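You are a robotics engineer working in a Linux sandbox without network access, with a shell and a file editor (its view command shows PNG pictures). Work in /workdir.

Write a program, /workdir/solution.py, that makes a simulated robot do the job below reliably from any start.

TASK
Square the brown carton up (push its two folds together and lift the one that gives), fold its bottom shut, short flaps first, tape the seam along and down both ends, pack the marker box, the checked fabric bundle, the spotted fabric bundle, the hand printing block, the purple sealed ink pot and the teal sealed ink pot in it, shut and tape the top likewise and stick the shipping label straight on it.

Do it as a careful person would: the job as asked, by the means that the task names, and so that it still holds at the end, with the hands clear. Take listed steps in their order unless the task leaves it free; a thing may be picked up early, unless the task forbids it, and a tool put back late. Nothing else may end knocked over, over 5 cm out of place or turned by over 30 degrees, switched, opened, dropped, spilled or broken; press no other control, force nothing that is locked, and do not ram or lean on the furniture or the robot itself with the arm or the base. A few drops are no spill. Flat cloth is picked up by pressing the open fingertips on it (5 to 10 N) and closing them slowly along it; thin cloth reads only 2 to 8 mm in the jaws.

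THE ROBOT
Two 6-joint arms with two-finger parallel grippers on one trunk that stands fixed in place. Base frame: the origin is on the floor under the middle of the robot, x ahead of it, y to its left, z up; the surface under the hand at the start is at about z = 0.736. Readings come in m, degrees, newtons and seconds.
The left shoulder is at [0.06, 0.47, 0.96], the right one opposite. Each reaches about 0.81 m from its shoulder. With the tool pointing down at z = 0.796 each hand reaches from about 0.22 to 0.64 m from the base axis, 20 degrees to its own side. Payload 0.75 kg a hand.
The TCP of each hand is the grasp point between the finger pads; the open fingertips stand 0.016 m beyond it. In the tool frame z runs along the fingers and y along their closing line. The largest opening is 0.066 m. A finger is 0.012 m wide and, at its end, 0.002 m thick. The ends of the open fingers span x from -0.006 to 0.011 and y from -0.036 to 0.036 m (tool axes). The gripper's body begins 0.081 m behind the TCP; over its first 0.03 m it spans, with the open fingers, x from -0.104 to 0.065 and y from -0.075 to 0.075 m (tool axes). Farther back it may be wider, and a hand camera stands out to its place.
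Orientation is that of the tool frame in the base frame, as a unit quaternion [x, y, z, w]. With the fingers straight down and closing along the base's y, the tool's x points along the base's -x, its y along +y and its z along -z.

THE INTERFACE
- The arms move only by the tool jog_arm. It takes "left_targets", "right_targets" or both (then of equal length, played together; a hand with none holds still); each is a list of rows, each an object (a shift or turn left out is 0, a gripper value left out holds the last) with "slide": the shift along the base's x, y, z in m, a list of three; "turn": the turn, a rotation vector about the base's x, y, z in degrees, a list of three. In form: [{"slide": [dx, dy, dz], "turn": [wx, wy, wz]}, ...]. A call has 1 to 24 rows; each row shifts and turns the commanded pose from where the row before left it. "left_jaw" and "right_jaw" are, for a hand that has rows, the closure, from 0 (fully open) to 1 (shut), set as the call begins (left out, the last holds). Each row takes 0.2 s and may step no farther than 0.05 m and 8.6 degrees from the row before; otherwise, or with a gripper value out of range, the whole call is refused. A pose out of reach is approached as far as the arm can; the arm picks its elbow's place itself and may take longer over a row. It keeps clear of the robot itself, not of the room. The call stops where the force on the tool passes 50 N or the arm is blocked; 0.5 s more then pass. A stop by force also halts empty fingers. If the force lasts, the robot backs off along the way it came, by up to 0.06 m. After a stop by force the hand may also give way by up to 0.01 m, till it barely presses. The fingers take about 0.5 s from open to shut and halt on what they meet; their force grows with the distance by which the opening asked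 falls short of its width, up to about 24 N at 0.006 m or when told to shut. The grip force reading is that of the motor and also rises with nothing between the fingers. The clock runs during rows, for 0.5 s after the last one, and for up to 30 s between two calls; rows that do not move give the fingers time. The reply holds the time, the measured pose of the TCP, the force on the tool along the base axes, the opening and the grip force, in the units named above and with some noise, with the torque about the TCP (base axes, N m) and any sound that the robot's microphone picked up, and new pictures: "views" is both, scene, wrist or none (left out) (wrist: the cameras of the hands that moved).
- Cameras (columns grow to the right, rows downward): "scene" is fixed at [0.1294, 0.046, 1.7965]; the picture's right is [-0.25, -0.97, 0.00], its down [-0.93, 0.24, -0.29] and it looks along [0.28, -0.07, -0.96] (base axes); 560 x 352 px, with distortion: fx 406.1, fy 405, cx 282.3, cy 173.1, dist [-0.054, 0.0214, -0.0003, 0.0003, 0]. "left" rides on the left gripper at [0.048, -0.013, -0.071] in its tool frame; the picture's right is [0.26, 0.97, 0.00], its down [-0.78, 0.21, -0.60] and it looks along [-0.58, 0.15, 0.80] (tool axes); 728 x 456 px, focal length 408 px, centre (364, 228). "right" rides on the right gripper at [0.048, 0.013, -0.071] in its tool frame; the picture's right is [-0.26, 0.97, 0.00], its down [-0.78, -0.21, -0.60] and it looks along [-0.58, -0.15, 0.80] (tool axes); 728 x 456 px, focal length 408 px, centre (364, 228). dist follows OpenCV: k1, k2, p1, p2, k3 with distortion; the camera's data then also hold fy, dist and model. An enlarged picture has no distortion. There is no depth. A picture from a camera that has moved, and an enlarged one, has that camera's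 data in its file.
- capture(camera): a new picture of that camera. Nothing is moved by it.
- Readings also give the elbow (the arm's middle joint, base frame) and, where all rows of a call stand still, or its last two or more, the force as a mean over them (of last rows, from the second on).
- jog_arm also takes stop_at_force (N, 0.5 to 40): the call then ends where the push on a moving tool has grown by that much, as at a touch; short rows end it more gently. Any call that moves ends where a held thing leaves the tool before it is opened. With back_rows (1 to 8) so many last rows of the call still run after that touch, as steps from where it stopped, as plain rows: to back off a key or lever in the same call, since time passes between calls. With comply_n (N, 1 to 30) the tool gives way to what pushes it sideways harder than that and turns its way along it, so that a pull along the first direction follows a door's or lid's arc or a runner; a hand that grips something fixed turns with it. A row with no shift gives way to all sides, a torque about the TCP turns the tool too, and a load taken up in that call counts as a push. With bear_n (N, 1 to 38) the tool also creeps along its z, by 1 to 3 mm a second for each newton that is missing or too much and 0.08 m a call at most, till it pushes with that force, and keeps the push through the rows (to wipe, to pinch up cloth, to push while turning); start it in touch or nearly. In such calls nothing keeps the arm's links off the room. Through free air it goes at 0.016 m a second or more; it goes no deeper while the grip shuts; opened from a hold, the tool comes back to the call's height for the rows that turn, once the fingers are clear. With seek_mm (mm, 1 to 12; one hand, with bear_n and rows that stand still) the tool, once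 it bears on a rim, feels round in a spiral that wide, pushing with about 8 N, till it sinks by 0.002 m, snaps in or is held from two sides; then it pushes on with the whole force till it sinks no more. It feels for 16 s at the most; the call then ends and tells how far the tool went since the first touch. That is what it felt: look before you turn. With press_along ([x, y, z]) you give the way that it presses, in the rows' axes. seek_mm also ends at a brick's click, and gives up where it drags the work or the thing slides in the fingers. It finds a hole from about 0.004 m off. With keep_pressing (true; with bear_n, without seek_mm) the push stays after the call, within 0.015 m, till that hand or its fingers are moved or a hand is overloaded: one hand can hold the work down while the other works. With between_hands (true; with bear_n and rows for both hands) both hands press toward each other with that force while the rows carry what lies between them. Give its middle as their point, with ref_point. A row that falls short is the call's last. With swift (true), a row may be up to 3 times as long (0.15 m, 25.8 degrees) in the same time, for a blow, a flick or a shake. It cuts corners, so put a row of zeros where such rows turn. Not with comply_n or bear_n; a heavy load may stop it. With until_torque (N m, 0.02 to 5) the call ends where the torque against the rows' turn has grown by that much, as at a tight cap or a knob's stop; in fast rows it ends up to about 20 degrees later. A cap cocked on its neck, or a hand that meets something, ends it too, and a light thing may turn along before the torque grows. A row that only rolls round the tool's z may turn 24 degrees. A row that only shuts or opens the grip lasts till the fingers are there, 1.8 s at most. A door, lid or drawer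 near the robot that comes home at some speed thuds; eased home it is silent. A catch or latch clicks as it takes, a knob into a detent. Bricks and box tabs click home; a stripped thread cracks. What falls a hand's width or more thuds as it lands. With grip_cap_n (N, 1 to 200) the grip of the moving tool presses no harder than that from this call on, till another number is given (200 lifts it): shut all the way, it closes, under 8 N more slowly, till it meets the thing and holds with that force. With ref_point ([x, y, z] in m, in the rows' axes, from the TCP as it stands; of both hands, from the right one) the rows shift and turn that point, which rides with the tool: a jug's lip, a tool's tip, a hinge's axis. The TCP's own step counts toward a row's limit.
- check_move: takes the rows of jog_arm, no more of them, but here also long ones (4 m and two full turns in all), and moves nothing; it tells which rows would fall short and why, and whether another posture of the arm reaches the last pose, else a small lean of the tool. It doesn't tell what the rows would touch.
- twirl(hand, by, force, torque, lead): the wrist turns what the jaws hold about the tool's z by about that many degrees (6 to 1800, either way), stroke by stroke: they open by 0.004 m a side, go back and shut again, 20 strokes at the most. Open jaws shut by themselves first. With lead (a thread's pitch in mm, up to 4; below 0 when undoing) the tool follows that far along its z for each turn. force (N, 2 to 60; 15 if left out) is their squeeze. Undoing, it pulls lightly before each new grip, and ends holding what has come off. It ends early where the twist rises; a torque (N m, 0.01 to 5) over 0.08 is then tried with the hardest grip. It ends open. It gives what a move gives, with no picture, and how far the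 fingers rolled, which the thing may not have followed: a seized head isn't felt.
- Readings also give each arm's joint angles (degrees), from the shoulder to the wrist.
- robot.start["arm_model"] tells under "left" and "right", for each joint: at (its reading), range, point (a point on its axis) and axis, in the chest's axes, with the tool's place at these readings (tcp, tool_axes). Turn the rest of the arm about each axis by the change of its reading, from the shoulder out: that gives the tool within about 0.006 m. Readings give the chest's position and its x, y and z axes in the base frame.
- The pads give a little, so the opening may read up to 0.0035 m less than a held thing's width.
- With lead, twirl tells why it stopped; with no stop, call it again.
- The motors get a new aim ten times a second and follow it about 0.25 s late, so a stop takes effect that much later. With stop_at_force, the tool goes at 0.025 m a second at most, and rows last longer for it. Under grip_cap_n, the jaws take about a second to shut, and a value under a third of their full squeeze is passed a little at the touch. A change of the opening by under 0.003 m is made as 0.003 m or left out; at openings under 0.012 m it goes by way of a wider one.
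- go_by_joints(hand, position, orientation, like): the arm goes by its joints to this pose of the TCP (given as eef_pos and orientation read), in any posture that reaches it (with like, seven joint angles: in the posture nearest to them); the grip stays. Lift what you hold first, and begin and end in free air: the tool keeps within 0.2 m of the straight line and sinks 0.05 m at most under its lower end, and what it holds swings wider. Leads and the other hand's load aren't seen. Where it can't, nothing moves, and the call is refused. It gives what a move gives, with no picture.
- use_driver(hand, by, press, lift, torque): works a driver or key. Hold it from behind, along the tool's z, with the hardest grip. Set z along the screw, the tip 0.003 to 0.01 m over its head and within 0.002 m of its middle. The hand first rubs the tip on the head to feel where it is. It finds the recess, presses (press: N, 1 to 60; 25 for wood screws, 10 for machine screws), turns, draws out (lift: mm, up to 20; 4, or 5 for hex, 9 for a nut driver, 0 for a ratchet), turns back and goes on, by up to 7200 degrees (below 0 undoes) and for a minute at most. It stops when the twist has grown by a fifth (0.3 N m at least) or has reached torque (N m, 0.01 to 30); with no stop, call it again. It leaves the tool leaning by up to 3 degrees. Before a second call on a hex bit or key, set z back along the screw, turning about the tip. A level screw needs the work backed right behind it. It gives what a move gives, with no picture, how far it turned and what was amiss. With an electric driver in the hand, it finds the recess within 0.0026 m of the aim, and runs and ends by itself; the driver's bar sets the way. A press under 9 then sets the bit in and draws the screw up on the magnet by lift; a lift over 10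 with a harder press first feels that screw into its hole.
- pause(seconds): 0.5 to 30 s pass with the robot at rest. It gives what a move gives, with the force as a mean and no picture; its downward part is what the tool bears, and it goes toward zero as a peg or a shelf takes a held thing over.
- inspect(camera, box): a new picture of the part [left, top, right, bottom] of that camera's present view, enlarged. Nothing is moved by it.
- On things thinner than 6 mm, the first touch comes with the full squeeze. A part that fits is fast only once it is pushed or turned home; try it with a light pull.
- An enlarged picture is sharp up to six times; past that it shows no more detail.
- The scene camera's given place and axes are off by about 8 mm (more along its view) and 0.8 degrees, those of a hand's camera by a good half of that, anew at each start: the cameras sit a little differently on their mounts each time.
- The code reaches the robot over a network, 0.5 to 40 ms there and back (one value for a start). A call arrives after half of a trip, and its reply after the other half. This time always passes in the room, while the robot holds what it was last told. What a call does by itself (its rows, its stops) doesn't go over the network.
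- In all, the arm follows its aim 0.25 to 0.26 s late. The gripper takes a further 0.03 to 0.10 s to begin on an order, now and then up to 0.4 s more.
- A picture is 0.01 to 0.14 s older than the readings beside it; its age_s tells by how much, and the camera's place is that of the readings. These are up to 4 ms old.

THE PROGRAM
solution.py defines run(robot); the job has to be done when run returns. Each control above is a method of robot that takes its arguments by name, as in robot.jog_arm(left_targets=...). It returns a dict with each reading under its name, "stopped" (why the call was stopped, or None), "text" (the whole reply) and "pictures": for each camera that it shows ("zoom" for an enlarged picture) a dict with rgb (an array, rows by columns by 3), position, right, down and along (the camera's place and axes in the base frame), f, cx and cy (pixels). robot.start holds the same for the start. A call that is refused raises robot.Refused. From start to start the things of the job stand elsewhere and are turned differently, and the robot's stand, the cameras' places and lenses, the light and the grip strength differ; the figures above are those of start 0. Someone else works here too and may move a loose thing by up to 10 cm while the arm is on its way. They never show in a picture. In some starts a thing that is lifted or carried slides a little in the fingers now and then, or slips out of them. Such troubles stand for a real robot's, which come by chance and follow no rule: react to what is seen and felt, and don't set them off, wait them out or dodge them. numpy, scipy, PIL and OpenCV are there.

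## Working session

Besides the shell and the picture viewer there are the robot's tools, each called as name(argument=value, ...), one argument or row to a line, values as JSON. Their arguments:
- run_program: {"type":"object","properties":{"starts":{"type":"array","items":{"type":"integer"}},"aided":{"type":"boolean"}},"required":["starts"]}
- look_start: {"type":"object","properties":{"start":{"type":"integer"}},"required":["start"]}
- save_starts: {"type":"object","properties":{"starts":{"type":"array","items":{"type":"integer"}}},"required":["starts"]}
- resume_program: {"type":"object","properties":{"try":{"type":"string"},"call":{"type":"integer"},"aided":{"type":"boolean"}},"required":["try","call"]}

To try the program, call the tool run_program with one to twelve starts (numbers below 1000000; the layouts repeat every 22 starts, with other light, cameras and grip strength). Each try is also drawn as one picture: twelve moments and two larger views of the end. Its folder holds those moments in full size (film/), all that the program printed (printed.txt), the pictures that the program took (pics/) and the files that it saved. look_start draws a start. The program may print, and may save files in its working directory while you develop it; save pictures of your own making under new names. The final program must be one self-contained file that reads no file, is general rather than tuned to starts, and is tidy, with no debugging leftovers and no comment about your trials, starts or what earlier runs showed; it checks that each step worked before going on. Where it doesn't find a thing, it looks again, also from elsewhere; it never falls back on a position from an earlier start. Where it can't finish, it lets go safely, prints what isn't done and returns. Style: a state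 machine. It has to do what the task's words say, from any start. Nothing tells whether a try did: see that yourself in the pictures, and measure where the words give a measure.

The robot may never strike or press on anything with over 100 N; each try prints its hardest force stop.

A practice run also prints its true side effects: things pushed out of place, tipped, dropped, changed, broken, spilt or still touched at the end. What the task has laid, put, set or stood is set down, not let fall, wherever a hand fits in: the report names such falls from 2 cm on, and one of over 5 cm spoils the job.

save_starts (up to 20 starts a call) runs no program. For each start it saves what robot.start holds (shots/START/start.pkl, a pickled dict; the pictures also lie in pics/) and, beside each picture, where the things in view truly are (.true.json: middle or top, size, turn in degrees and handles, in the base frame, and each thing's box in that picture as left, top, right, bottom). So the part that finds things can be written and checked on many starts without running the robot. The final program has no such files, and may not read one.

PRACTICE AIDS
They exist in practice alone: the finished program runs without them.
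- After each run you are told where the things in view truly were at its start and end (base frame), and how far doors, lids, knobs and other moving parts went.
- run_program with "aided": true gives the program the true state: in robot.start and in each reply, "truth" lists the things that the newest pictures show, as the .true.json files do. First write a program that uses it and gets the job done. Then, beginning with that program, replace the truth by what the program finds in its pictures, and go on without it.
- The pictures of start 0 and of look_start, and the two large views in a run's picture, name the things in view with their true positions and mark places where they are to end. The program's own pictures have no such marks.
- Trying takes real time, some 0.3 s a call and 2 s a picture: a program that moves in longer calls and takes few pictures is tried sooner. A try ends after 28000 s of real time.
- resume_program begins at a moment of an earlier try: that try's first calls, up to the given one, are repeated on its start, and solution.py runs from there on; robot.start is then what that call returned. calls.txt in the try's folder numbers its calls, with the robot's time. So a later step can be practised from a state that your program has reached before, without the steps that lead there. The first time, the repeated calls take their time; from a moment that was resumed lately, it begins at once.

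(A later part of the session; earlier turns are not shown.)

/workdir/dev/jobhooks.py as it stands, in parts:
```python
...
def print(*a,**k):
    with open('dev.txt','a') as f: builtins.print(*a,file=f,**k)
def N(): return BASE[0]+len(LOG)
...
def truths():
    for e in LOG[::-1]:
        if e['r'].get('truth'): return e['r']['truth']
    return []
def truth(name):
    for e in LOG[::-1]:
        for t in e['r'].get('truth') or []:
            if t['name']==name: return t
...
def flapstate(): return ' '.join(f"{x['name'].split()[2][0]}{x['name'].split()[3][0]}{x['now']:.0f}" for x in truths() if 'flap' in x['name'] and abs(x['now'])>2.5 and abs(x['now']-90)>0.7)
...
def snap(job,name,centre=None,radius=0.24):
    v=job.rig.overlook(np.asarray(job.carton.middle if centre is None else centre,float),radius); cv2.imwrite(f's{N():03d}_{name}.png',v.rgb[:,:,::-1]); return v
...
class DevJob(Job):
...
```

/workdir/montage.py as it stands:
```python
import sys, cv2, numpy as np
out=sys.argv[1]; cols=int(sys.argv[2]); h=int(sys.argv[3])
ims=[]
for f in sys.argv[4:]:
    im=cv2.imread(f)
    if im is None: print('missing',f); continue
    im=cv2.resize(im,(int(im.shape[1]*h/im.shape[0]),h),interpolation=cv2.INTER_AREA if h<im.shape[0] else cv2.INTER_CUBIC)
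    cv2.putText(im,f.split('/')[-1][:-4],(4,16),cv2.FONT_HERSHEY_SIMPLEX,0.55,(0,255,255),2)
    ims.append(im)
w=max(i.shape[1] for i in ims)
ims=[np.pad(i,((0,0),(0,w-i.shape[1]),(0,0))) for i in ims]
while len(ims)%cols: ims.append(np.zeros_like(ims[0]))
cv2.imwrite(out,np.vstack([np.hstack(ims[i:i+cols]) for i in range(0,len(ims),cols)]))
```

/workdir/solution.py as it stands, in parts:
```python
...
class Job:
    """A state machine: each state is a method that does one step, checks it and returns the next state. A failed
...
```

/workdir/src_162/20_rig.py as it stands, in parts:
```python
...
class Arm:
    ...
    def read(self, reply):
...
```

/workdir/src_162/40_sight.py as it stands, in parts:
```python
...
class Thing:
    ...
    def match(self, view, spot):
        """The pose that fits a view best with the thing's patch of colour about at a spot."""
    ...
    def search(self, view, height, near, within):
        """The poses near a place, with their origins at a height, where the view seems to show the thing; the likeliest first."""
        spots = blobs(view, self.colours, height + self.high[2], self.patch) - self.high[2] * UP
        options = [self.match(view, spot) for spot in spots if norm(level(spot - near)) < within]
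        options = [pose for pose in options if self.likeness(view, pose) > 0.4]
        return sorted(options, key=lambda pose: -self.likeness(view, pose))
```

View /workdir/tmp/m.png

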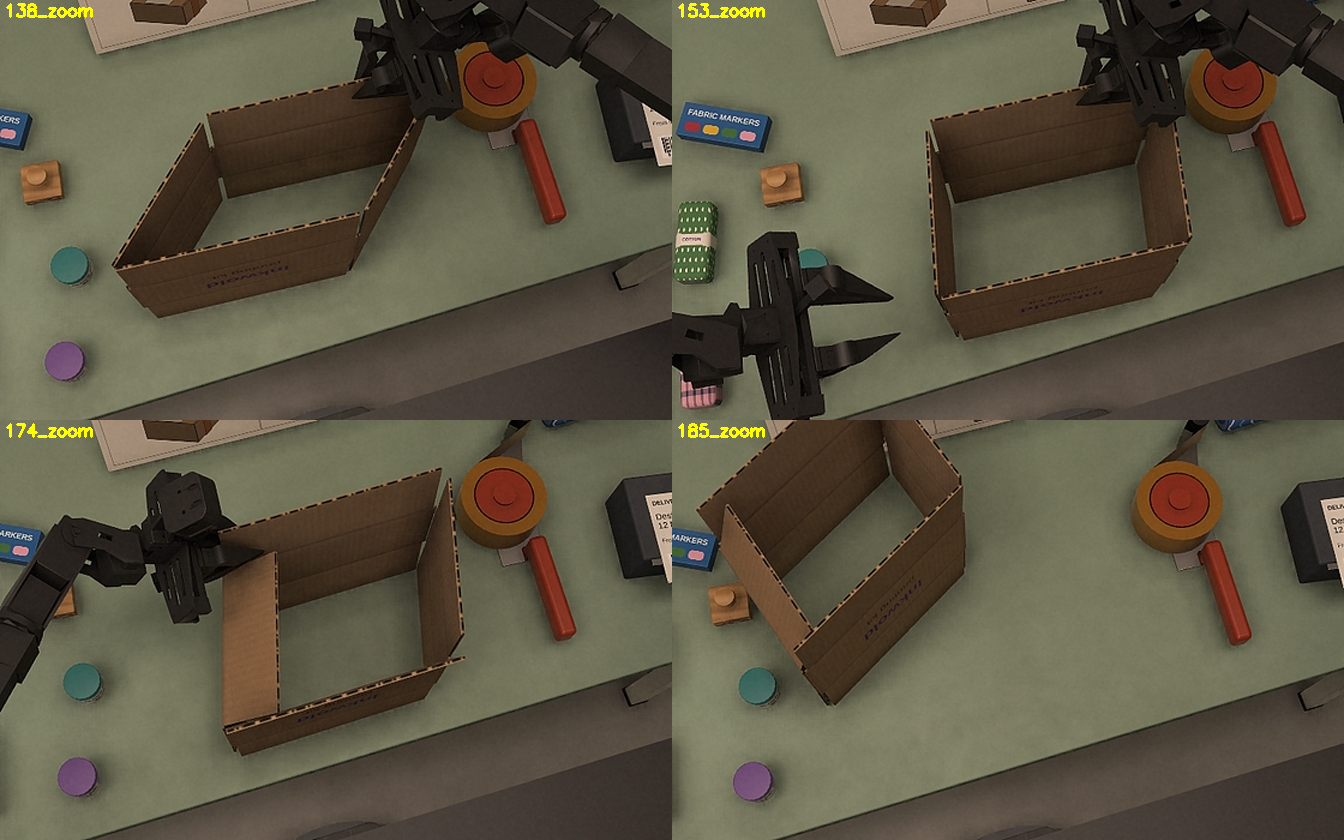

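```bash
cd /workdir; cat dev/mk.sh; cat dev/jobhooks.py; cat dev/tr.py; cat dev/sum.sh; cat dev/cv.py
```

```text
#!/bin/bash
# mk.sh 'python config lines' [extra files]
cd /workdir/dev; c="$1"; shift; (cat ../src/*.py jobhooks.py "$@"; echo; echo "$c") > ../solution.py; python3 -m py_compile ../solution.py


import pickle, glob, traceback
np.set_printoptions(precision=4,suppress=True,linewidth=200)
LOG=[]; RESUME=None; STOP=None; SNAPS=(); BASE=[0]
import builtins
def print(*a,**k):
    with open('dev.txt','a') as f: builtins.print(*a,file=f,**k)
def N(): return BASE[0]+len(LOG)
_call=Rig.call
def _logged(self,control,**kw):
    try: r=_call(self,control,**kw)
    except Trouble:
        LOG.append(dict(n=N()+1,name=control,kw=kw,r={},pics={})); raise
    LOG.append(dict(n=N()+1,name=control,kw=kw,goal={a.name:a.goal_q for a in self.arms},q={a.name:a.q for a in self.arms},push={a.name:a.push for a in self.arms},
        r={k:v for k,v in r.items() if k!='pictures'},pics={k:{a:b for a,b in v.items() if a!='rgb'} for k,v in (r.get('pictures') or {}).items()}))
    if r.get('stopped'): print(N(),'STOPPED',r['stopped'][:100])
    for line in r.get('text','').split('\n'):
        if ('heard' in line and 'rip' not in line and 'snap' not in line) or 'short' in line: print(N(),'NOTE',line[:170])
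    return r
Rig.call=_logged
VIEWS={}
_view=Rig.view_of
def _viewed(self,picture,arm=None):
    v=_view(self,picture,arm)
    if picture is not self.scene_picture and v.tint is not None:
        VIEWS[N()]=dict(pic={k:x for k,x in picture.items() if k!='rgb'},png=cv2.imencode('.png',v.rgb)[1],pose=tuple(v.pose),tint=v.tint,cam=arm.name if arm else 'zoom')
    return v
Rig.view_of=_viewed
LASTFIT=[None]; _fit=fit
def fit(*a,**k): LASTFIT[0]=_fit(*a,**k); return LASTFIT[0]
_sc=tape_contrast
def tape_contrast(*a):
    c=_sc(*a); print(f'      contrast {c.min():.2f} {np.median(c):.2f}'); return c
_cb=change_between
def change_between(*a):
    c=_cb(*a); print(f'      change {c:.2f}'); return c
def truths():
    for e in LOG[::-1]:
        if e['r'].get('truth'): return e['r']['truth']
    return []
def truth(name):
    for e in LOG[::-1]:
        for t in e['r'].get('truth') or []:
            if t['name']==name: return t
def wall():
    w=[x['now'] if 'back' not in x['name'] else 180-x['now'] for x in truths() if x['name'].endswith('wall')]; return w[0] if w else None
def flapstate(): return ' '.join(f"{x['name'].split()[2][0]}{x['name'].split()[3][0]}{x['now']:.0f}" for x in truths() if 'flap' in x['name'] and abs(x['now'])>2.5 and abs(x['now']-90)>0.7)
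def cstat(job,tag=''):
    t=truth('brown carton'); c=job.carton
    if not t: return
    mine=min((c.pose.at(*(s*(HALF_WIDE*heading(c.corner-90)+X*BOARD/2)+UP*(c.rim-WALL/2))) for s in (1,-1)),key=lambda p:norm(p-t['centre']))
    print(f"   {N()} {tag} seen {c.pose.p[:2].round(3)} {bearing(c.pose.R[:,1])-90:.0f} th {c.corner:.0f}/{wall() and round(wall())} err {np.round((mine-t['centre'])*1000)} {wrap(bearing(c.pose.R[:,1])-t['yaw'],180):.1f} t{t['tilt']} {flapstate()}")
def show(job,tag,*arms):
    for a in arms or job.rig.arms:
        print(f'   {N()} {tag} {a.name[0]}',a.q.round(),'e',np.round((a.pose.p-a.goal.p)*1000,1),'F',np.round(job.rig.reply[a.name+'_ft_force']),'op',round(a.opening*1000,1))
def snap(job,name,centre=None,radius=0.24):
    v=job.rig.overlook(np.asarray(job.carton.middle if centre is None else centre,float),radius); cv2.imwrite(f's{N():03d}_{name}.png',v.rgb[:,:,::-1]); return v
def wsnap(job,name,arm):
    v=job.rig.look(arm); cv2.imwrite(f's{N():03d}_{name}.png',v.rgb[:,:,::-1]); return v
def lab(job,tag,arm=None):
    if arm: wsnap(job,'lw_'+tag,arm)
    B=job.label_place if job.right.goal.p[1]>-0.25 or tag=='done' else job.label.pose
    snap(job,'l_'+tag,B.p,0.12); t=truth('shipping label')
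    if t: print('  ',N(),tag,np.round(B.local(t['centre'])*1000),round(wrap(t['yaw']+90-B.yaw,180)),t['tilt'],np.round((np.array(t['foot_top_z'])-B.p[2])*1000),'op',job.right.opening,'e',np.round((job.right.pose.p-job.right.goal.p)@B.R*1000))
def drawn(v,pieces,col=(0,255,255)):
    im=v.rgb.copy(); cv2.drawContours(im,cv2.findContours(outline(v,pieces),1,2)[0],-1,col,1); return im
class _P(pickle.Pickler):
    def persistent_id(s,o):
        if o is ROBOT: return 'ROBOT'
        if isinstance(o,type) and globals().get(o.__name__) is o and o is not Counter: return o.__name__
class _U(pickle.Unpickler):
    def persistent_load(s,n): return globals()[n]
class DevJob(Job):
    def step(self,state):
        name=state.__name__; self.count=getattr(self,'count',Counter()); key=f'{name}{self.count[name] or ""}'
        with open(f'state_{key}.pkl','wb') as f: _P(f).dump((N(),name,self.__dict__))
        self.count[name]+=1
        print(f'== {N()} {key} t={self.rig.reply["clock"]:.0f} k={self.crease_strength:.2f}')
        if STOP and (key in STOP.split() or 'review' in key and 'REVIEW' in STOP): return None
        after=super().step(state)
        if SNAPS=='all' or name in SNAPS or after is None:
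            if self.carton: snap(self,key); print('      ',flapstate())
        return after
    def see_carton(self,*a,**k):
        try: return super().see_carton(*a,**k)
        finally: cstat(self)
    def see_lying_carton(self,*a,**k):
        try: return super().see_lying_carton(*a,**k)
        finally: cstat(self)
    def see_flat_carton(self,*a,**k):
        try: return super().see_flat_carton(*a,**k)
        finally: cstat(self)
    def check_carton(self,view,pieces):
        region=outline(view,pieces); print(f'      card {share(view,CARD,region):.2f} hid {hidden(view,pieces,view.arms):.2f} table {share(view,("table",),region):.3f}',end=''); super().check_carton(view,pieces)
    def hidden_share(self,v,thing,pose):
        h=super().hidden_share(v,thing,pose)
        if h>0.1: print(f'    {thing.name[:6]} hidden {h:.2f}')
        return h
    def pick_up_gun(self):
        try: return super().pick_up_gun()
        finally:
            d=VIEWS[max(VIEWS)]
            if d['cam']=='right': print('   red',round(View(dict(d['pic'],rgb=cv2.imdecode(d['png'],1)),None,d['tint']).painted('red').mean(),2))
    def see_gun_in_hand(self):
        super().see_gun_in_hand(); t=truth('red tape gun')
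        if t: print('   gun err',np.round((self.right.pose.then(self.gun_in_hand).local(t['centre'])-(-0.1415,0.0505,-0.002))*1000),t['tilt'])
    def confirm(self,thing,v,*a):
        p=thing.refine([v],thing.pose)
        ts=[t for t in truths() if t['name'][-7:]==thing.name[-7:]]; t=min(ts,key=lambda t:norm(t['centre']-p.p),default=None); off=vec(-0.1415,0.0505,0)*(thing.name=='tape gun')
        if t: print('   ',thing.name[:6],'scene',((thing.pose.local(t['centre'])-off)*1000).round()[:2],round(wrap(thing.pose.yaw-t['yaw'],90)),'hand',((p.local(t['centre'])-off)*1000).round()[:2],round(wrap(p.yaw-t['yaw'],90)),f'sh {share(v,thing.colours,outline(v,thing.at(p))):.2f}')
        return super().confirm(thing,v,*a)
    def confirm_carton(self,*a):
        try: super().confirm_carton(*a)
        finally: print('    cc',(LASTFIT[0]*(1000,1000,1)).round(1))
    def see_label_in_hand(self):
        try: return super().see_label_in_hand()
        finally: print('    lh',(LASTFIT[0]*(1000,1000,1)).round(1))
    def check_label(self):
        try: return super().check_label()
        finally: lab(self,'done')
    def stow_good(self):
        after=super().stow_good(); self.rig.overlook(self.carton.middle,0.2)
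        print('    in:',*[f"{t['name'][:4]} {(self.carton.pose.local(t['centre'])*1000).round()} {t.get('tilt')}" for t in truths() if 'carton' not in t['name'] and np.abs(self.carton.pose.local(t['centre'])).max()<0.12],flapstate())
        return after
    def lay_tape(self,*a):
        n=N(); s=self.rig.sounds['snap']
        try: super().lay_tape(*a)
        finally: print(f'   {a[0]} rips {self.rips[a[0]]} snaps {self.rig.sounds["snap"]-s} calls {N()-n}',(self.carton.lid.local(self.right.pose.at(*self.gun_in_hand.p))*1000).round())
    def stands_at(self,site,*a):
        print(f'      site off {norm(level(self.carton.pose.p-site.p))*1000:.0f} {self.carton.pose.yaw-site.yaw:.0f}'); return super().stands_at(site,*a)
    def press_lid(self,arm):
        try: super().press_lid(arm)
        finally: print(f'      lid {arm.name[0]} lag',(arm.lag()*1000).round())
    def feel_table(self,poses):
        t=self.table; super().feel_table(poses); print(f"   table seen {t:.4f} felt {self.left.table:.4f} {self.right.table:.4f} edge {self.edge.p[0]:.3f} {self.edge.yaw:.0f}")
def run(robot):
    global ROBOT,RESUME
    ROBOT=robot
    try:
        if RESUME:
            if isinstance(RESUME,list):
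                def off(r):
                    d=_U(open(f'/workdir/runs/{r[0]}/state_{r[1]}.pkl','rb')).load()[2]['rig'].reply
                    return sum(norm(np.subtract(d[k],robot.start[k])) for k in ('left_eef_pos','right_eef_pos'))+0.0005*abs(d['clock']-robot.start['clock'])
                RESUME=min(RESUME,key=off); print(RESUME)
            job=DevJob.__new__(DevJob)
            BASE[0],name,d=_U(open(f'/workdir/runs/{RESUME[0]}/state_{RESUME[1]}.pkl','rb')).load(); d.setdefault('levered',name in ('carry_over','fold_front','fold_back')); d['gun'].pieces=tape_gun().pieces; job.__dict__.update(d)
            if 'patch' in globals(): patch(job)
            state=getattr(job,RESUME[2] if len(RESUME)>2 else name)
            while state: state=job.step(state)
        else: job=DevJob(robot); job.run()
        with open('state_end.pkl','wb') as f: _P(f).dump((N(),'end',job.__dict__))
        print('end',N())
    except Exception: print(traceback.format_exc()[-900:])
    finally: pickle.dump(LOG,open('log.pkl','wb')); pickle.dump(VIEWS,open('views.pkl','wb'))
exec(open('/workdir/dev/lib.py').read())
class U(pickle.Unpickler):
    def persistent_load(s,n): return globals().get(n)
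def state(run,st,key):
    n,name,d=U(open(f'{rundir(run,st)}/state_{key}.pkl','rb')).load(); j=Job.__new__(Job); j.__dict__.update(d); j.n=n; return j
def trace(run,st,key,count,hands='lr',skip=0,frame=None):
    j=state(run,st,key); S=frame or j.carton.pose; L=[e for e in getlog(run,st) if j.n+skip<e['n']<=j.n+skip+count]
    for e in L:
        if 'q' not in e or e['name'] in('inspect','capture'): continue
        s=f"{e['n']}"
        for n,side in (('left',1),('right',-1)):
            if n[0] not in hands: continue
            P,G=tool_pose(side,e['q'][n]),tool_pose(side,e['goal'][n]); i=lambda v:' '.join(str(int(round(x))) for x in v)
            s+=f" | {n[0]} tip {i(S.local(P.at(*TIP))*1000)} e {i((P.at(*TIP)-G.at(*TIP))@S.R*1000)} rot {i(turn_of(P.R@G.R.T)@S.R)} push {i(e['push'][n]@S.R)} F {i(-np.array(e['r'][n+'_ft_force'])@S.R)} op {e['r'][n+'_opening']*1000:.1f}"
        print(s,e['r'].get('heard') or '')
if __name__=='__main__' and len(sys.argv)>1:
    a=sys.argv; trace(int(a[1]),int(a[2]),a[3],int(a[4]),*(a[5:6] or ['lr']),*map(int,a[6:7]))
#!/bin/bash
# sum.sh run : troubles of each start
for d in /workdir/runs/$1_start*; do echo "-- ${d##*start}"; grep -nE '^[a-z_]+: |NOTE|Traceback|Error|done' $d/dev.txt | cut -c1-${2:-120}; done
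exec(open('/workdir/dev/tr.py').read().replace("__name__=='__main__'","False"))
def hand_parts(op,skip=0.0):
    P={}
    for s in (1,-1):
        pts=[]
        for d in (skip,0.06,0.065,0.09):
            w,t=np.interp(d,[0,0.065],[0.006,0.027]),np.interp(d,[0,0.06],[0.002,0.027])
            pts+=[(0.0025*(1-d/0.09)+x,s*(op/2+y),d) for x in (-w,w) for y in (0,t)]
        P['f+' if s>0 else 'f-']=pts
    P['rail']=brick((-0.018,-0.075,0.09),(0.018,0.075,0.114)); P['cam']=brick((0.03,-0.026,0.086),(0.064,0.026,0.108))
    P['block']=[(x,y,d) for x,d in ((-0.106,0.112),(-0.115,0.133),(-0.075,0.152),(-0.03,0.125),(-0.03,0.15)) for y in (-0.024,0.024)]
    P['wrist']=brick((-0.038,-0.032,0.114),(0.03,0.032,0.24))
    return {k:np.array(v,float)*vec(1,1,-1)+TIP*UP for k,v in P.items()}
_c=np.array([heading(a) for a in range(0,360,3)]); _r=np.random.default_rng(0).normal(size=(500,3))
DIRS=np.vstack([_c,_c[:,[2,0,1]],_c[:,[1,2,0]],_r/np.linalg.norm(_r,axis=1)[:,None]])
def cgap(A,B,R=np.eye(3)):
    U=DIRS@R.T; return ((A@U.T).min(0)-(B@U.T).max(0)).max()
def carton_parts(c,folds):
    P={}
    for n,f,a in zip('LRBF',c.flaps,folds):
        ax=lambda a:np.column_stack([f.axis,f.outward(a),np.cross(f.axis,f.outward(a))])
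        if a is not None: P[n]=(f.sheet(a,FLAP),ax(a))
        P[n+'w']=(f.sheet(0,-c.pose.local(f.hinge)[2]),ax(0))
    return P
def worst(pose,op,parts,skip=0.02,ignore=()):
    H={k:pose.points(v) for k,v in hand_parts(op,skip).items()}; best=(9,'')
    for n,(B,R) in parts.items():
        U=DIRS@R.T; m=(B@U.T).max(0)
        for k,A in H.items():
            if k+n in ignore or k[0]+n in ignore: continue
            g=((A@U.T).min(0)-m).max()
            if g<best[0]: best=(g,k+n)
    return best
def w(*a,**k): g,n=worst(*a,**k); return f'{g*1000:.0f}{n}'
```

```bash
cd /workdir; cp solution.py tmp/solution_163.py; cat > dev/x.py <<'E'
_bend=Job.bend
def bend(self,stroke,folds,brace=None):
    for f in folds:
        _bend(self,stroke,(f,),brace); snap(self,f'b{f}'); t=truth('brown carton')
        print('   bend',N(),f,flapstate(),'walls',[(x['name'].split()[2][0],round(x['now'],1)) for x in truths() if x['name'].endswith('wall')],t['tilt'],t['yaw'],f'k={self.crease_strength:.2f}')
DevJob.bend=bend
E
dev/mk.sh "SNAPS=('fold_left',); STOP='REVIEW fold_right'" x.py
```

```text
(no output)
```

run_program(
  starts=[100],
  aided=true,
)

```text
start 100: the program ran to its end; ended at 212 s after 161 calls; force stops 0; side effects: kit carton back is still touched; kit carton back bottom is still touched; kit carton left bottom is still touched; picture: runs/164_start100/film.png
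truly, at the start (base frame, m): brown carton middle [0.443, 0.05, 0.737], turned -95.0 degrees; marker box middle [0.66, 0.323, 0.745], turned -117.0 degrees; brown carton inside top [0.399, 0.054, 0.823], turned -95.0 degrees; checked fabric bundle middle [0.37, 0.404, 0.751], turned -99.0 degrees; spotted fabric bundle middle [0.518, 0.383, 0.751], turned -104.0 degrees; hand printing block middle [0.563, 0.268, 0.756], turned -95.0 degrees; sealed ink pot middle [0.333, 0.282, 0.755], turned -96.0 degrees; sealed ink pot middle [0.442, 0.253, 0.755], turned -49.0 degrees; shipping label middle [0.4, -0.496, 0.81], turned -99.0 degrees; brown carton back bottom flap middle [0.335, -0.111, 0.746], turned to 0.0 degrees (shut 90.0, open 0.0); brown carton front bottom flap middle [0.35, 0.058, 0.737], turned to 0.0 degrees (shut 90.0, open 0.0); brown carton back wall middle [0.428, -0.119, 0.746], turned to 178.0 degrees (shut 90.0, open 0.0); brown carton left bottom flap middle [0.357, 0.093, 0.744], turned to 0.0 degrees (shut 90.0, open 0.0); brown carton left wall middle [0.446, 0.085, 0.744], turned to 2.0 degrees (shut 90.0, open 0.0); brown carton back top flap middle [0.521, -0.128, 0.746], turned to 0.0 degrees (shut 90.0, open 0.0); tissue paper pack middle [0.565, 0.552, 0.75], turned -88.0 degrees
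truly, at the end (base frame, m): brown carton middle [0.306, -0.033, 0.871], turned -94.0 degrees; marker box middle [0.66, 0.323, 0.745], turned -117.0 degrees; brown carton inside top [0.393, -0.039, 0.916], turned -94.0 degrees; checked fabric bundle middle [0.37, 0.404, 0.751], turned -99.0 degrees; spotted fabric bundle middle [0.518, 0.383, 0.751], turned -104.0 degrees; hand printing block middle [0.563, 0.268, 0.756], turned -95.0 degrees; sealed ink pot middle [0.333, 0.282, 0.755], turned -96.0 degrees; sealed ink pot middle [0.442, 0.253, 0.755], turned -49.0 degrees; shipping label middle [0.4, -0.496, 0.81], turned -99.0 degrees; brown carton back bottom flap middle [0.48, -0.051, 0.965], turned to -0.7 degrees (shut 90.0, open 0.0); brown carton left bottom flap middle [0.396, 0.037, 0.921], turned to 85.6 degrees (shut 90.0, open 0.0); brown carton back wall middle [0.479, -0.051, 0.871], turned to 92.3 degrees (shut 90.0, open 0.0); brown carton left wall middle [0.401, 0.079, 0.871], turned to 87.7 degrees (shut 90.0, open 0.0); brown carton back top flap middle [0.479, -0.051, 0.778], turned to 0.5 degrees (shut 90.0, open 0.0); brown carton left top flap middle [0.401, 0.08, 0.781], turned to -1.3 degrees (shut 90.0, open 0.0); brown carton front bottom flap middle [0.305, -0.033, 0.965], turned to -1.4 degrees (shut 90.0, open 0.0)
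truly, parts that move: brown carton back bottom flap turns from 90 (shut) to 0 (open) degrees: 0 at the start, -8.8 to 0 on the way, -0.7 at the end; brown carton front bottom flap turns from 90 (shut) to 0 (open) degrees: 0 at the start, -1.4 to 1.4 on the way, -1.4 at the end; brown carton back wall turns from 90 (shut) to 0 (open) degrees: 178 at the start, 45 to 178 on the way, 92.3 at the end; brown carton left bottom flap turns from 90 (shut) to 0 (open) degrees: 0 at the start, 0 to 94 on the way, 85.6 at the end; brown carton left wall turns from 90 (shut) to 0 (open) degrees: 2 at the start, 2 to 135 on the way, 87.7 at the end; brown carton back top flap turns from 90 (shut) to 0 (open) degrees: 0 at the start, -0.7 to 0.5 on the way, 0.5 at the end; brown carton front top flap turns from 90 (shut) to 0 (open) degrees: 0 at the start, 0 to 0 on the way, 0 at the end; brown carton right wall turns from 90 (shut) to 0 (open) degrees: 2 at the start, 2 to 135 on the way, 87.7 at the end
```

```bash
cd /workdir; sed -n '/crease_walls/,$p' runs/164_start100/dev.txt; python3 dev/tr.py 164 100 fold_left 30; cd runs/164_start100; python3 ../../montage.py ../../tmp/m.png 3 280 s*_b*.png
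```

```text
== 120 crease_walls t=155 k=1.10
      card 0.86 hid 0.11 table 0.035   132  seen [ 0.388 -0.038] -4 th 85/85 err [-2. -1. -2.] -0.4 t90 bb-3
== 132 fold_left t=183 k=1.10
   bend 141 5 bb-3 lb8 walls [('b', 95.8), ('l', 84.2), ('r', 84.2)] 90 -94.0 k=1.15
   bend 143 15 bb-3 lb14 walls [('b', 95.8), ('l', 84.2), ('r', 84.2)] 90 -93.0 k=1.26
   bend 145 30 bb-3 lb31 walls [('b', 95.7), ('l', 84.3), ('r', 84.3)] 90 -93.0 k=1.34
   bend 147 45 bb-3 lb48 walls [('b', 94.0), ('l', 86.0), ('r', 86.0)] 90 -93.0 k=1.36
   bend 149 60 bb-3 lb66 walls [('b', 93.0), ('l', 87.0), ('r', 87.0)] 90 -93.0 k=1.32
   bend 151 75 bb-3 lb87 walls [('b', 92.3), ('l', 87.7), ('r', 87.7)] 90 -93.0 k=1.07
      card 0.93 hid 0.09 table 0.023   160  seen [ 0.389 -0.044] -4 th 87/88 err [-3. -0. -1.] -0.5 t90 lb86
       lb86
== 161 fold_right t=212 k=1.07
Not done: fold and tape its bottom; turn it over; pack the marker box; pack the checked fabric bundle; pack the spotted fabric bundle; pack the hand printing block; pack the purple ink pot; pack the teal ink pot; fold and tape its top; stick the label on
end 161
133 | l tip -2 161 323 e -90 1 10 rot 3 -72 -54 push 0 0 0 F 9 -3 3 op 38.4 | r tip 87 -44 237 e 1 0 0 rot 0 0 0 push 0 0 0 F -16 -12 0 op 2.5 
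134 | l tip 88 159 314 e 0 0 1 rot 0 0 0 push 0 0 0 F 14 -2 3 op 38.4 | r tip 87 -44 237 e 1 0 0 rot 0 0 0 push 0 0 0 F -15 -11 0 op 2.5 
135 | l tip 89 158 232 e 1 -1 -1 rot 0 0 0 push 0 0 0 F -1 0 -4 op 38.4 | r tip 87 -44 237 e 1 0 0 rot 0 0 0 push 0 0 0 F -15 -11 0 op 2.5 
136 | l tip 88 158 232 e 1 -1 -1 rot 0 0 0 push 0 0 0 F -15 3 3 op 38.4 | r tip 87 -44 237 e 1 0 0 rot 0 0 0 push 0 0 0 F -15 -12 0 op 2.5 
137 | l tip 87 159 234 e -1 -1 1 rot 0 0 0 push 0 0 0 F -3 1 7 op 38.4 | r tip 87 -44 237 e 1 0 0 rot 0 0 0 push 0 0 0 F -15 -11 0 op 2.5 
138 | l tip 87 159 234 e -1 0 1 rot 0 -1 0 push 0 0 0 F 7 -2 0 op 38.4 | r tip 87 -44 237 e 1 0 0 rot 0 0 0 push 0 0 0 F -16 -12 0 op 2.5 
139 | l tip 89 123 234 e 2 3 1 rot 0 0 0 push 0 0 0 F 11 -6 0 op 38.4 | r tip 88 -44 237 e 1 0 0 rot 0 0 0 push 0 0 0 F -16 -12 -1 op 2.5 
140 | l tip 88 116 236 e 0 2 2 rot 0 0 0 push 0 -3 0 F 12 -8 0 op 38.4 | r tip 87 -45 237 e 1 -1 0 rot 0 0 0 push 0 3 0 F -8 -4 2 op 2.5 
142 | l tip 92 111 233 e 4 6 0 rot 0 0 1 push 0 -5 -1 F 12 -10 -1 op 38.3 | r tip 88 -45 237 e 1 -1 0 rot 0 0 0 push 0 5 0 F -4 1 4 op 2.5 
144 | l tip 91 96 226 e 3 5 -3 rot 0 0 1 push 0 -6 -3 F 12 -11 -2 op 38.2 | r tip 88 -44 237 e 1 -1 0 rot 0 0 0 push 0 6 0 F -14 -6 0 op 2.5 
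146 | l tip 90 85 218 e 3 5 -4 rot 0 0 1 push 0 -5 -5 F 11 -12 -5 op 38.4 | r tip 88 -44 237 e 1 -1 0 rot 0 0 0 push 0 5 0 F -10 -2 3 op 2.6 
148 | l tip 90 78 208 e 3 6 -6 rot 0 0 0 push 0 -4 -7 F 10 -9 -6 op 38.3 | r tip 87 -44 237 e 1 0 0 rot 0 0 0 push 0 4 0 F -6 -2 4 op 2.5 
150 | l tip 83 63 194 e -5 -3 -9 rot 1 0 -1 push 0 -2 -8 F 11 -6 -5 op 38.4 | r tip 87 -44 237 e 1 0 0 rot 0 0 0 push 0 2 0 F -16 -11 0 op 2.5 
152 | l tip 85 61 189 e -3 -2 -3 rot 0 0 0 push 0 -1 -5 F -2 0 -7 op 38.4 | r tip 86 -45 236 e 0 -1 -1 rot 0 0 0 push 0 0 0 F 4 3 5 op 2.5 
153 | l tip 85 61 188 e -3 -2 -3 rot 0 0 -1 push 0 -1 -5 F -6 4 1 op 38.4 | r tip 86 -45 236 e 0 -1 -1 rot 0 0 0 push 0 0 0 F 4 3 5 op 2.5 
154 | l tip 86 61 190 e -2 -1 -1 rot 0 0 0 push 0 -1 -5 F -12 7 1 op 38.4 | r tip 86 -45 236 e 0 -1 -1 rot 0 0 0 push 0 0 0 F 5 3 4 op 2.5 
155 | l tip 87 63 191 e -1 0 0 rot 0 0 0 push 0 -1 -5 F 8 -3 -3 op 38.4 | r tip 86 -45 236 e 0 -1 -1 rot 0 0 0 push 0 0 0 F 3 3 5 op 2.5 
156 | l tip 85 61 190 e -3 -2 -1 rot 0 1 0 push 0 -1 -5 F 13 -5 -2 op 2.9 | r tip 88 -47 236 e 2 -3 -1 rot 0 0 0 push 0 0 0 F -4 -2 1 op 2.6 
157 | l tip 86 61 191 e -1 -1 -1 rot 0 0 0 push 0 0 0 F 3 -2 2 op 2.8 | r tip 87 -46 236 e 0 -2 -1 rot 0 0 0 push 0 0 0 F 0 0 3 op 46.0 
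158 | l tip 86 61 191 e -1 -1 -1 rot 0 0 0 push 0 0 0 F 2 0 2 op 2.8 | r tip 54 -145 307 e -2 -2 0 rot 0 0 0 push 0 0 0 F -4 -3 2 op 46.0 
159 | l tip 86 61 191 e -1 -1 -1 rot 0 0 0 push 0 0 0 F 2 -3 1 op 2.8 | r tip -114 -491 347 e -2 0 -1 rot 0 0 0 push 0 0 0 F -6 0 -4 op 46.0 
```

View /workdir/tmp/m.png

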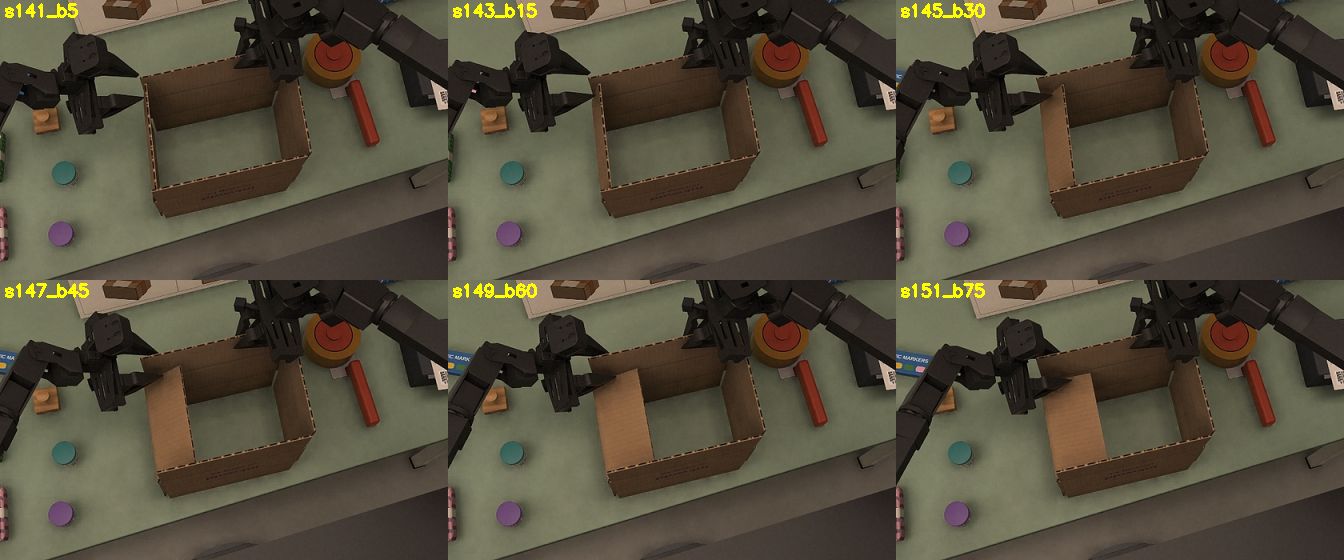

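```bash
cd /workdir; cat > solution.py <<'E'
import cv2, numpy as np
def run(robot):
    open('/workdir/dev/x.py').read()
    s=robot.start
    print({k:s[k] for k in ('left_eef_pos','left_orientation','right_eef_pos','right_orientation','left_ft_force','right_ft_force','left_opening','right_opening')})
    r=robot.inspect(camera='scene',box=[190,110,390,250])
    for t in r['truth']:
        if 'carton' in t['name']: print(t['name'],t.get('now'),t.get('centre'),t.get('yaw'),t.get('tilt'))
    robot.capture(camera='left'); robot.capture(camera='right')
E
```

```text
(no output)
```

resume_program(
  try="163_start100",
  call=136,
  aided=true,
)

```text
start 100: the program ran to its end; ended at 197 s after 3 calls; force stops 0; side effects: kit carton back bottom is still touched; kit carton left bottom is still touched; picture: runs/165_start100/film.png
truly, at the start (base frame, m): brown carton middle [0.443, 0.05, 0.737], turned -95.0 degrees; marker box middle [0.66, 0.323, 0.745], turned -117.0 degrees; brown carton inside top [0.399, 0.054, 0.823], turned -95.0 degrees; checked fabric bundle middle [0.37, 0.404, 0.751], turned -99.0 degrees; spotted fabric bundle middle [0.518, 0.383, 0.751], turned -104.0 degrees; hand printing block middle [0.563, 0.268, 0.756], turned -95.0 degrees; sealed ink pot middle [0.333, 0.282, 0.755], turned -96.0 degrees; sealed ink pot middle [0.442, 0.253, 0.755], turned -49.0 degrees; shipping label middle [0.4, -0.496, 0.81], turned -99.0 degrees; brown carton back bottom flap middle [0.335, -0.111, 0.746], turned to 0.0 degrees (shut 90.0, open 0.0); brown carton front bottom flap middle [0.35, 0.058, 0.737], turned to 0.0 degrees (shut 90.0, open 0.0); brown carton back wall middle [0.428, -0.119, 0.746], turned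 to 178.0 degrees (shut 90.0, open 0.0); brown carton left bottom flap middle [0.357, 0.093, 0.744], turned to 0.0 degrees (shut 90.0, open 0.0); brown carton left wall middle [0.446, 0.085, 0.744], turned to 2.0 degrees (shut 90.0, open 0.0); brown carton back top flap middle [0.521, -0.128, 0.746], turned to 0.0 degrees (shut 90.0, open 0.0); tissue paper pack middle [0.565, 0.552, 0.75], turned -88.0 degrees
truly, at the end (base frame, m): brown carton middle [0.299, -0.019, 0.871], turned -89.0 degrees; marker box middle [0.66, 0.323, 0.745], turned -117.0 degrees; brown carton inside top [0.386, -0.017, 0.916], turned -89.0 degrees; checked fabric bundle middle [0.37, 0.404, 0.751], turned -99.0 degrees; hand printing block middle [0.563, 0.268, 0.756], turned -95.0 degrees; sealed ink pot middle [0.333, 0.282, 0.755], turned -96.0 degrees; sealed ink pot middle [0.442, 0.253, 0.755], turned -49.0 degrees; shipping label middle [0.4, -0.496, 0.81], turned -99.0 degrees; brown carton back bottom flap middle [0.473, -0.053, 0.965], turned to -5.0 degrees (shut 90.0, open 0.0); brown carton right bottom flap middle [0.386, -0.158, 0.961], turned to -0.4 degrees (shut 90.0, open 0.0); brown carton left bottom flap middle [0.379, 0.07, 0.958], turned to 22.1 degrees (shut 90.0, open 0.0); brown carton back wall middle [0.469, -0.053, 0.871], turned to 102.7 degrees (shut 90.0, open 0.0); brown carton left wall middle [0.382, 0.086, 0.871], turned to 77.3 degrees (shut 90.0, open 0.0); brown carton right wall middle [0.386, -0.158, 0.871], turned to 77.3 degrees (shut 90.0, open 0.0); brown carton front bottom flap middle [0.297, -0.019, 0.965], turned to -2.9 degrees (shut 90.0, open 0.0); brown carton back top flap middle [0.469, -0.053, 0.778], turned to -0.0 degrees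 (shut 90.0, open 0.0)
truly, parts that move: brown carton back bottom flap turns from 90 (shut) to 0 (open) degrees: 0 at the start, -9 to 0 on the way, -5 at the end; brown carton front bottom flap turns from 90 (shut) to 0 (open) degrees: 0 at the start, -2.9 to 0.7 on the way, -2.9 at the end; brown carton back wall turns from 90 (shut) to 0 (open) degrees: 178 at the start, 45 to 178 on the way, 102.7 at the end; brown carton left bottom flap turns from 90 (shut) to 0 (open) degrees: 0 at the start, 0 to 22.1 on the way, 22.1 at the end; brown carton left wall turns from 90 (shut) to 0 (open) degrees: 2 at the start, 2 to 135 on the way, 77.3 at the end; brown carton back top flap turns from 90 (shut) to 0 (open) degrees: 0 at the start, -0.4 to 0 on the way, -0 at the end; brown carton front top flap turns from 90 (shut) to 0 (open) degrees: 0 at the start, 0 to 1.9 on the way, 1.1 at the end; brown carton left top flap turns from 90 (shut) to 0 (open) degrees: 0 at the start, -1.1 to 0.1 on the way, -1.1 at the end
{'left_eef_pos': [0.5083, 0.0605, 0.9912], 'left_orientation': [0.578, 0.632, -0.375, 0.355], 'right_eef_pos': [0.4736, -0.0941, 0.9859], 'right_orientation': [0.705, 0.658, 0.186, -0.187], 'left_ft_force': [-8.1, 11.2, 6.2], 'right_ft_force': [-1.9, -5.0, -5.7], 'left_opening': 0.0384, 'right_opening': 0.0038}
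brown carton None [0.299, -0.019, 0.871] -89.0 90
brown carton inside None None -89.0 None
brown carton back bottom flap -5.0 [0.473, -0.053, 0.965] None None
brown carton right bottom flap -0.4 [0.386, -0.158, 0.961] None None
brown carton left bottom flap 22.0 [0.379, 0.07, 0.958] None None
brown carton back wall 102.7 [0.469, -0.053, 0.871] None None
brown carton left wall 77.3 [0.382, 0.086, 0.871] None None
brown carton right wall 77.3 [0.386, -0.158, 0.871] None None
brown carton front bottom flap -2.8 [0.297, -0.019, 0.965] None None
```

resume_program(
  try="163_start100",
  call=139,
  aided=true,
)

```text
start 100: the program ran to its end; ended at 200 s after 3 calls; force stops 0; side effects: kit carton back bottom is still touched; kit carton left bottom is still touched; picture: runs/166_start100/film.png
truly, at the start (base frame, m): brown carton middle [0.443, 0.05, 0.737], turned -95.0 degrees; marker box middle [0.66, 0.323, 0.745], turned -117.0 degrees; brown carton inside top [0.399, 0.054, 0.823], turned -95.0 degrees; checked fabric bundle middle [0.37, 0.404, 0.751], turned -99.0 degrees; spotted fabric bundle middle [0.518, 0.383, 0.751], turned -104.0 degrees; hand printing block middle [0.563, 0.268, 0.756], turned -95.0 degrees; sealed ink pot middle [0.333, 0.282, 0.755], turned -96.0 degrees; sealed ink pot middle [0.442, 0.253, 0.755], turned -49.0 degrees; shipping label middle [0.4, -0.496, 0.81], turned -99.0 degrees; brown carton back bottom flap middle [0.335, -0.111, 0.746], turned to 0.0 degrees (shut 90.0, open 0.0); brown carton front bottom flap middle [0.35, 0.058, 0.737], turned to 0.0 degrees (shut 90.0, open 0.0); brown carton back wall middle [0.428, -0.119, 0.746], turned to 178.0 degrees (shut 90.0, open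 0.0); brown carton left bottom flap middle [0.357, 0.093, 0.744], turned to 0.0 degrees (shut 90.0, open 0.0); brown carton left wall middle [0.446, 0.085, 0.744], turned to 2.0 degrees (shut 90.0, open 0.0); brown carton back top flap middle [0.521, -0.128, 0.746], turned to 0.0 degrees (shut 90.0, open 0.0); tissue paper pack middle [0.565, 0.552, 0.75], turned -88.0 degrees
truly, at the end (base frame, m): brown carton middle [0.305, -0.02, 0.871], turned -89.0 degrees; marker box middle [0.66, 0.323, 0.745], turned -117.0 degrees; brown carton inside top [0.391, -0.019, 0.916], turned -89.0 degrees; checked fabric bundle middle [0.37, 0.404, 0.751], turned -99.0 degrees; spotted fabric bundle middle [0.518, 0.383, 0.751], turned -104.0 degrees; hand printing block middle [0.563, 0.268, 0.756], turned -95.0 degrees; sealed ink pot middle [0.333, 0.282, 0.755], turned -96.0 degrees; sealed ink pot middle [0.442, 0.253, 0.755], turned -49.0 degrees; shipping label middle [0.4, -0.496, 0.81], turned -99.0 degrees; brown carton back bottom flap middle [0.478, -0.059, 0.965], turned to -5.6 degrees (shut 90.0, open 0.0); brown carton right bottom flap middle [0.39, -0.162, 0.961], turned to -0.4 degrees (shut 90.0, open 0.0); brown carton left bottom flap middle [0.383, 0.059, 0.954], turned to 33.2 degrees (shut 90.0, open 0.0); brown carton back wall middle [0.474, -0.059, 0.871], turned to 104.0 degrees (shut 90.0, open 0.0); brown carton left wall middle [0.389, 0.082, 0.871], turned to 76.0 degrees (shut 90.0, open 0.0); brown carton right wall middle [0.39, -0.161, 0.871], turned to 76.0 degrees (shut 90.0, open 0.0); brown carton front bottom flap middle [0.3, -0.02, 0.965], turned to -6.8 degrees (shut 90.0, open 0.0)
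truly, parts that move: brown carton back bottom flap turns from 90 (shut) to 0 (open) degrees: 0 at the start, -5.7 to 0 on the way, -5.6 at the end; brown carton front bottom flap turns from 90 (shut) to 0 (open) degrees: 0 at the start, -6.8 to 0 on the way, -6.8 at the end; brown carton back wall turns from 90 (shut) to 0 (open) degrees: 178 at the start, 102.7 to 178 on the way, 104 at the end; brown carton left bottom flap turns from 90 (shut) to 0 (open) degrees: 0 at the start, 0 to 33.2 on the way, 33.2 at the end; brown carton left wall turns from 90 (shut) to 0 (open) degrees: 2 at the start, 2 to 76 on the way, 76 at the end; brown carton back top flap turns from 90 (shut) to 0 (open) degrees: 0 at the start, 0 to 2.1 on the way, 2.1 at the end; brown carton right bottom flap turns from 90 (shut) to 0 (open) degrees: -0.4 at the start, -0.4 to -0.4 on the way, -0.4 at the end; brown carton right wall turns from 90 (shut) to 0 (open) degrees: 77.3 at the start, 76 to 77.3 on the way, 76 at the end
{'left_eef_pos': [0.5149, 0.0472, 0.9824], 'left_orientation': [0.569, 0.633, -0.375, 0.367], 'right_eef_pos': [0.4784, -0.1005, 0.9857], 'right_orientation': [0.707, 0.658, 0.186, -0.181], 'left_ft_force': [-1.6, 7.1, 22.7], 'right_ft_force': [-6.5, -6.0, -5.7], 'left_opening': 0.0388, 'right_opening': 0.0038}
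brown carton None [0.305, -0.02, 0.871] -89.0 90
brown carton inside None None -89.0 None
brown carton back bottom flap -5.6 [0.478, -0.059, 0.965] None None
brown carton right bottom flap -0.4 [0.39, -0.162, 0.961] None None
brown carton left bottom flap 33.2 [0.383, 0.059, 0.954] None None
brown carton back wall 104.0 [0.474, -0.059, 0.871] None None
brown carton left wall 76.0 [0.389, 0.082, 0.871] None None
brown carton right wall 76.0 [0.39, -0.161, 0.871] None None
brown carton front bottom flap -6.8 [0.3, -0.02, 0.965] None None
```

```bash
cd /workdir; cat > tmp/cs.py <<'E'
import glob,re
rows=[]
for f in sorted(glob.glob('runs/1[3-6]*_start*/dev.txt')):
    L=open(f).read().split('\n')
    for i,l in enumerate(L):
        if re.match(r'== \d+ crease_walls',l):
            prev=[re.search(r'th (\d+)/(\w+)',x) for x in L[max(0,i-3):i]]; prev=[m.groups() for m in prev if m]
            nxt=[]; 
            for x in L[i+1:i+8]:
                m=re.search(r'th (\d+)/(\w+)',x)
                if m: nxt.append('/'.join(m.groups())+' '+x.split(' t90')[-1][:14])
                elif x.startswith('=='): nxt.append(x.split()[2]+' '+x.split()[4])
                elif re.match(r'[a-z_]+: ',x): nxt.append(x[:50])
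            rows.append((nxt[0] if nxt else '',f.split('/')[1],prev[-1:] ,nxt[1:4]))
rows.sort()
print(len(rows))
from collections import Counter
print(sorted(Counter(r[0].split('/')[0] for r in rows).items()))
for r in rows[:22]+rows[-4:]: print(*r)
E
python3 tmp/cs.py; python3 dev/tr.py 164 100 crease_walls 12
```

```text
95
[('81', 3), ('82', 7), ('83', 14), ('84', 5), ('85', 9), ('86', 13), ('87', 21), ('88', 14), ('89', 4), ('90', 4), ('91', 1)]
81/82   151_start1005 [('39', '40')] ['fold_left k=1.10', '86/88  lb82', 'fold_right k=1.02']
81/82   152_start58 [('39', '39')] ['fold_left k=1.10', '87/88  lb80', 'fold_right k=0.89']
81/82       card 0.7 152_start1037 [('39', '39')] ['fold_left k=1.10', '86/88  lb81', 'fold_right k=1.07']
82/82   133_start21 [('50', '50')] ['fold_left k=1.10', '87/88  lb84', 'fold_right k=1.15']
82/82   144_start1090 [('43', '41')] ['fold_left k=1.10', '89/88  lb86', 'fold_right k=0.89']
82/82   151_start58 [('36', '36')] ['fold_left k=1.10', '88/88  lb86', 'fold_right k=1.07']
82/82   161_start78 [('43', '42')] ['fold_left k=1.10', '88/88  lb87', 'fold_right k=1.06']
82/82   162_start90 [('41', '41')] ['fold_left k=1.10', '88/88  lb84', 'fold_right k=0.87']
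82/82  bb-3 162_start86 [('41', '40')] ['fold_left k=1.10', '88/88  lb81', 'fold_right k=1.00']
82/83  bb-3 133_start23 [('40', '39')] ['fold_left k=1.10', '87/88  lb82', 'fold_right k=0.94']
83/82   133_start25 [('39', '39')] ['fold_left k=1.10', '88/88  lb82', 'fold_right k=1.00']
83/82   136_start48 [('40', '39')] ['fold_left k=1.10', '88/88  lb84', 'fold_right k=1.06']
83/82   144_start1002 [('42', '41')] ['fold_left k=1.10', '89/88  lb85', 'fold_right k=1.11']
83/82       card 0.7 133_start35 [('40', '39')] ['fold_left k=1.10', '86/88       card 0.9', 'fold_right k=0.97']
83/83   135_start38 [('44', '43')] ['fold_left k=1.10', '87/88  lb84', 'fold_right k=0.96']
83/83   135_start39 [('37', '38')] ['fold_left k=1.10', '88/87  lb79', 'fold_right k=0.91']
83/83   151_start56 [('44', '43')] ['fold_left k=1.10', '88/88       card 0.9', 'fold_right k=1.24']
83/83   151_start57 [('40', '40')] ['fold_left k=1.10', '86/88       card 0.9', 'fold_right k=1.33']
83/83       card 0.6 144_start1047 [('41', '41')] ['fold_left k=1.10', '90/88       card 0.9', 'fold_right k=1.16']
83/84   133_start20 [('40', '40')] ['fold_left k=1.10', '88/88  lb84', 'fold_right k=0.88']
83/84   144_start1005 [('38', '39')] ['fold_left k=1.10', '87/87  lb82 fb-4', 'fold_right k=0.75']
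83/84       card 0.8 135_start36 [('40', '40')] ['fold_left k=1.10', '87/88  lb83', 'fold_right k=1.12']
90/88   162_start81 [('43', '43')] ['fold_left k=1.10', '90/88  lb85', 'fold_right k=1.00']
90/88       card 0.8 133_start37 [('56', '55')] ['fold_left k=1.10', '89/88  lb84', 'fold_right k=1.07']
90/89       card 0.8 151_start53 [('34', '38')] ['fold_left k=1.10', '88/88  lb85', 'fold_right k=0.88']
91/88  bb-3 135_start32 [('43', '41')] ['fold_left k=1.10', '90/88  lb83', 'fold_right k=0.96']
121 | l tip 125 388 502 e -2 0 0 rot 0 0 0 push 0 0 0 F 9 -1 1 op 30.0 | r tip 61 -98 239 e 1 0 2 rot 0 0 0 push 0 0 0 F 7 5 1 op 2.5 
122 | l tip 111 300 514 e -1 -1 1 rot 1 0 0 push 0 0 0 F 9 -1 1 op 30.0 | r tip 61 -98 239 e 1 0 2 rot 0 0 0 push 0 0 0 F 8 5 2 op 2.5 
123 | l tip -61 89 319 e 0 1 0 rot 0 0 0 push 0 0 0 F 9 -4 3 op 30.0 | r tip 61 -98 239 e 1 0 2 rot 0 0 0 push 0 0 0 F 7 5 1 op 2.5 
124 | l tip -60 88 319 e 1 0 0 rot 0 0 0 push 0 0 0 F 7 -5 1 op 30.0 | r tip 61 -98 239 e 1 0 2 rot 0 0 0 push 0 0 0 F 7 5 0 op 2.5 
125 | l tip -61 87 249 e -1 -1 0 rot 0 0 0 push 0 0 0 F 0 0 -4 op 30.0 | r tip 61 -98 238 e 1 -1 1 rot 0 0 0 push 0 0 0 F 7 5 2 op 2.5 
126 | l tip -61 87 248 e 0 -1 -1 rot 0 0 0 push 0 0 0 F 1 0 -4 op 2.4 | r tip 61 -98 239 e 1 -1 2 rot 0 0 0 push 0 0 0 F 7 4 2 op 2.5 
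127 | l tip -119 -19 250 e -1 0 1 rot 0 0 1 push 0 -1 0 F 8 -10 1 op 2.4 | r tip 59 -82 238 e 1 -3 1 rot 0 0 0 push 0 1 0 F 10 11 2 op 2.5 
128 | l tip -63 -126 249 e -3 -2 0 rot 0 1 1 push 0 -3 0 F 12 -16 2 op 2.6 | r tip 61 -57 238 e 4 -3 1 rot 0 -1 0 push 0 3 0 F 11 15 5 op 2.8 
129 | l tip -118 -15 247 e -1 -2 -2 rot 0 0 0 push 0 0 0 F -9 11 3 op 2.4 | r tip 59 -79 237 e 1 0 0 rot 0 0 0 push 0 0 0 F -14 -12 -1 op 2.5 
130 | l tip -118 -15 247 e -1 -2 -2 rot 0 0 0 push 0 0 0 F -10 9 2 op 30.4 | r tip 59 -79 237 e 1 0 0 rot 0 0 0 push 0 0 0 F -15 -12 0 op 2.5 
131 | l tip -131 144 308 e 0 -2 -1 rot 0 0 0 push 0 0 0 F -9 6 -1 op 30.4 | r tip 59 -79 237 e 1 0 0 rot 0 0 0 push 0 0 0 F -15 -12 0 op 2.5 
```

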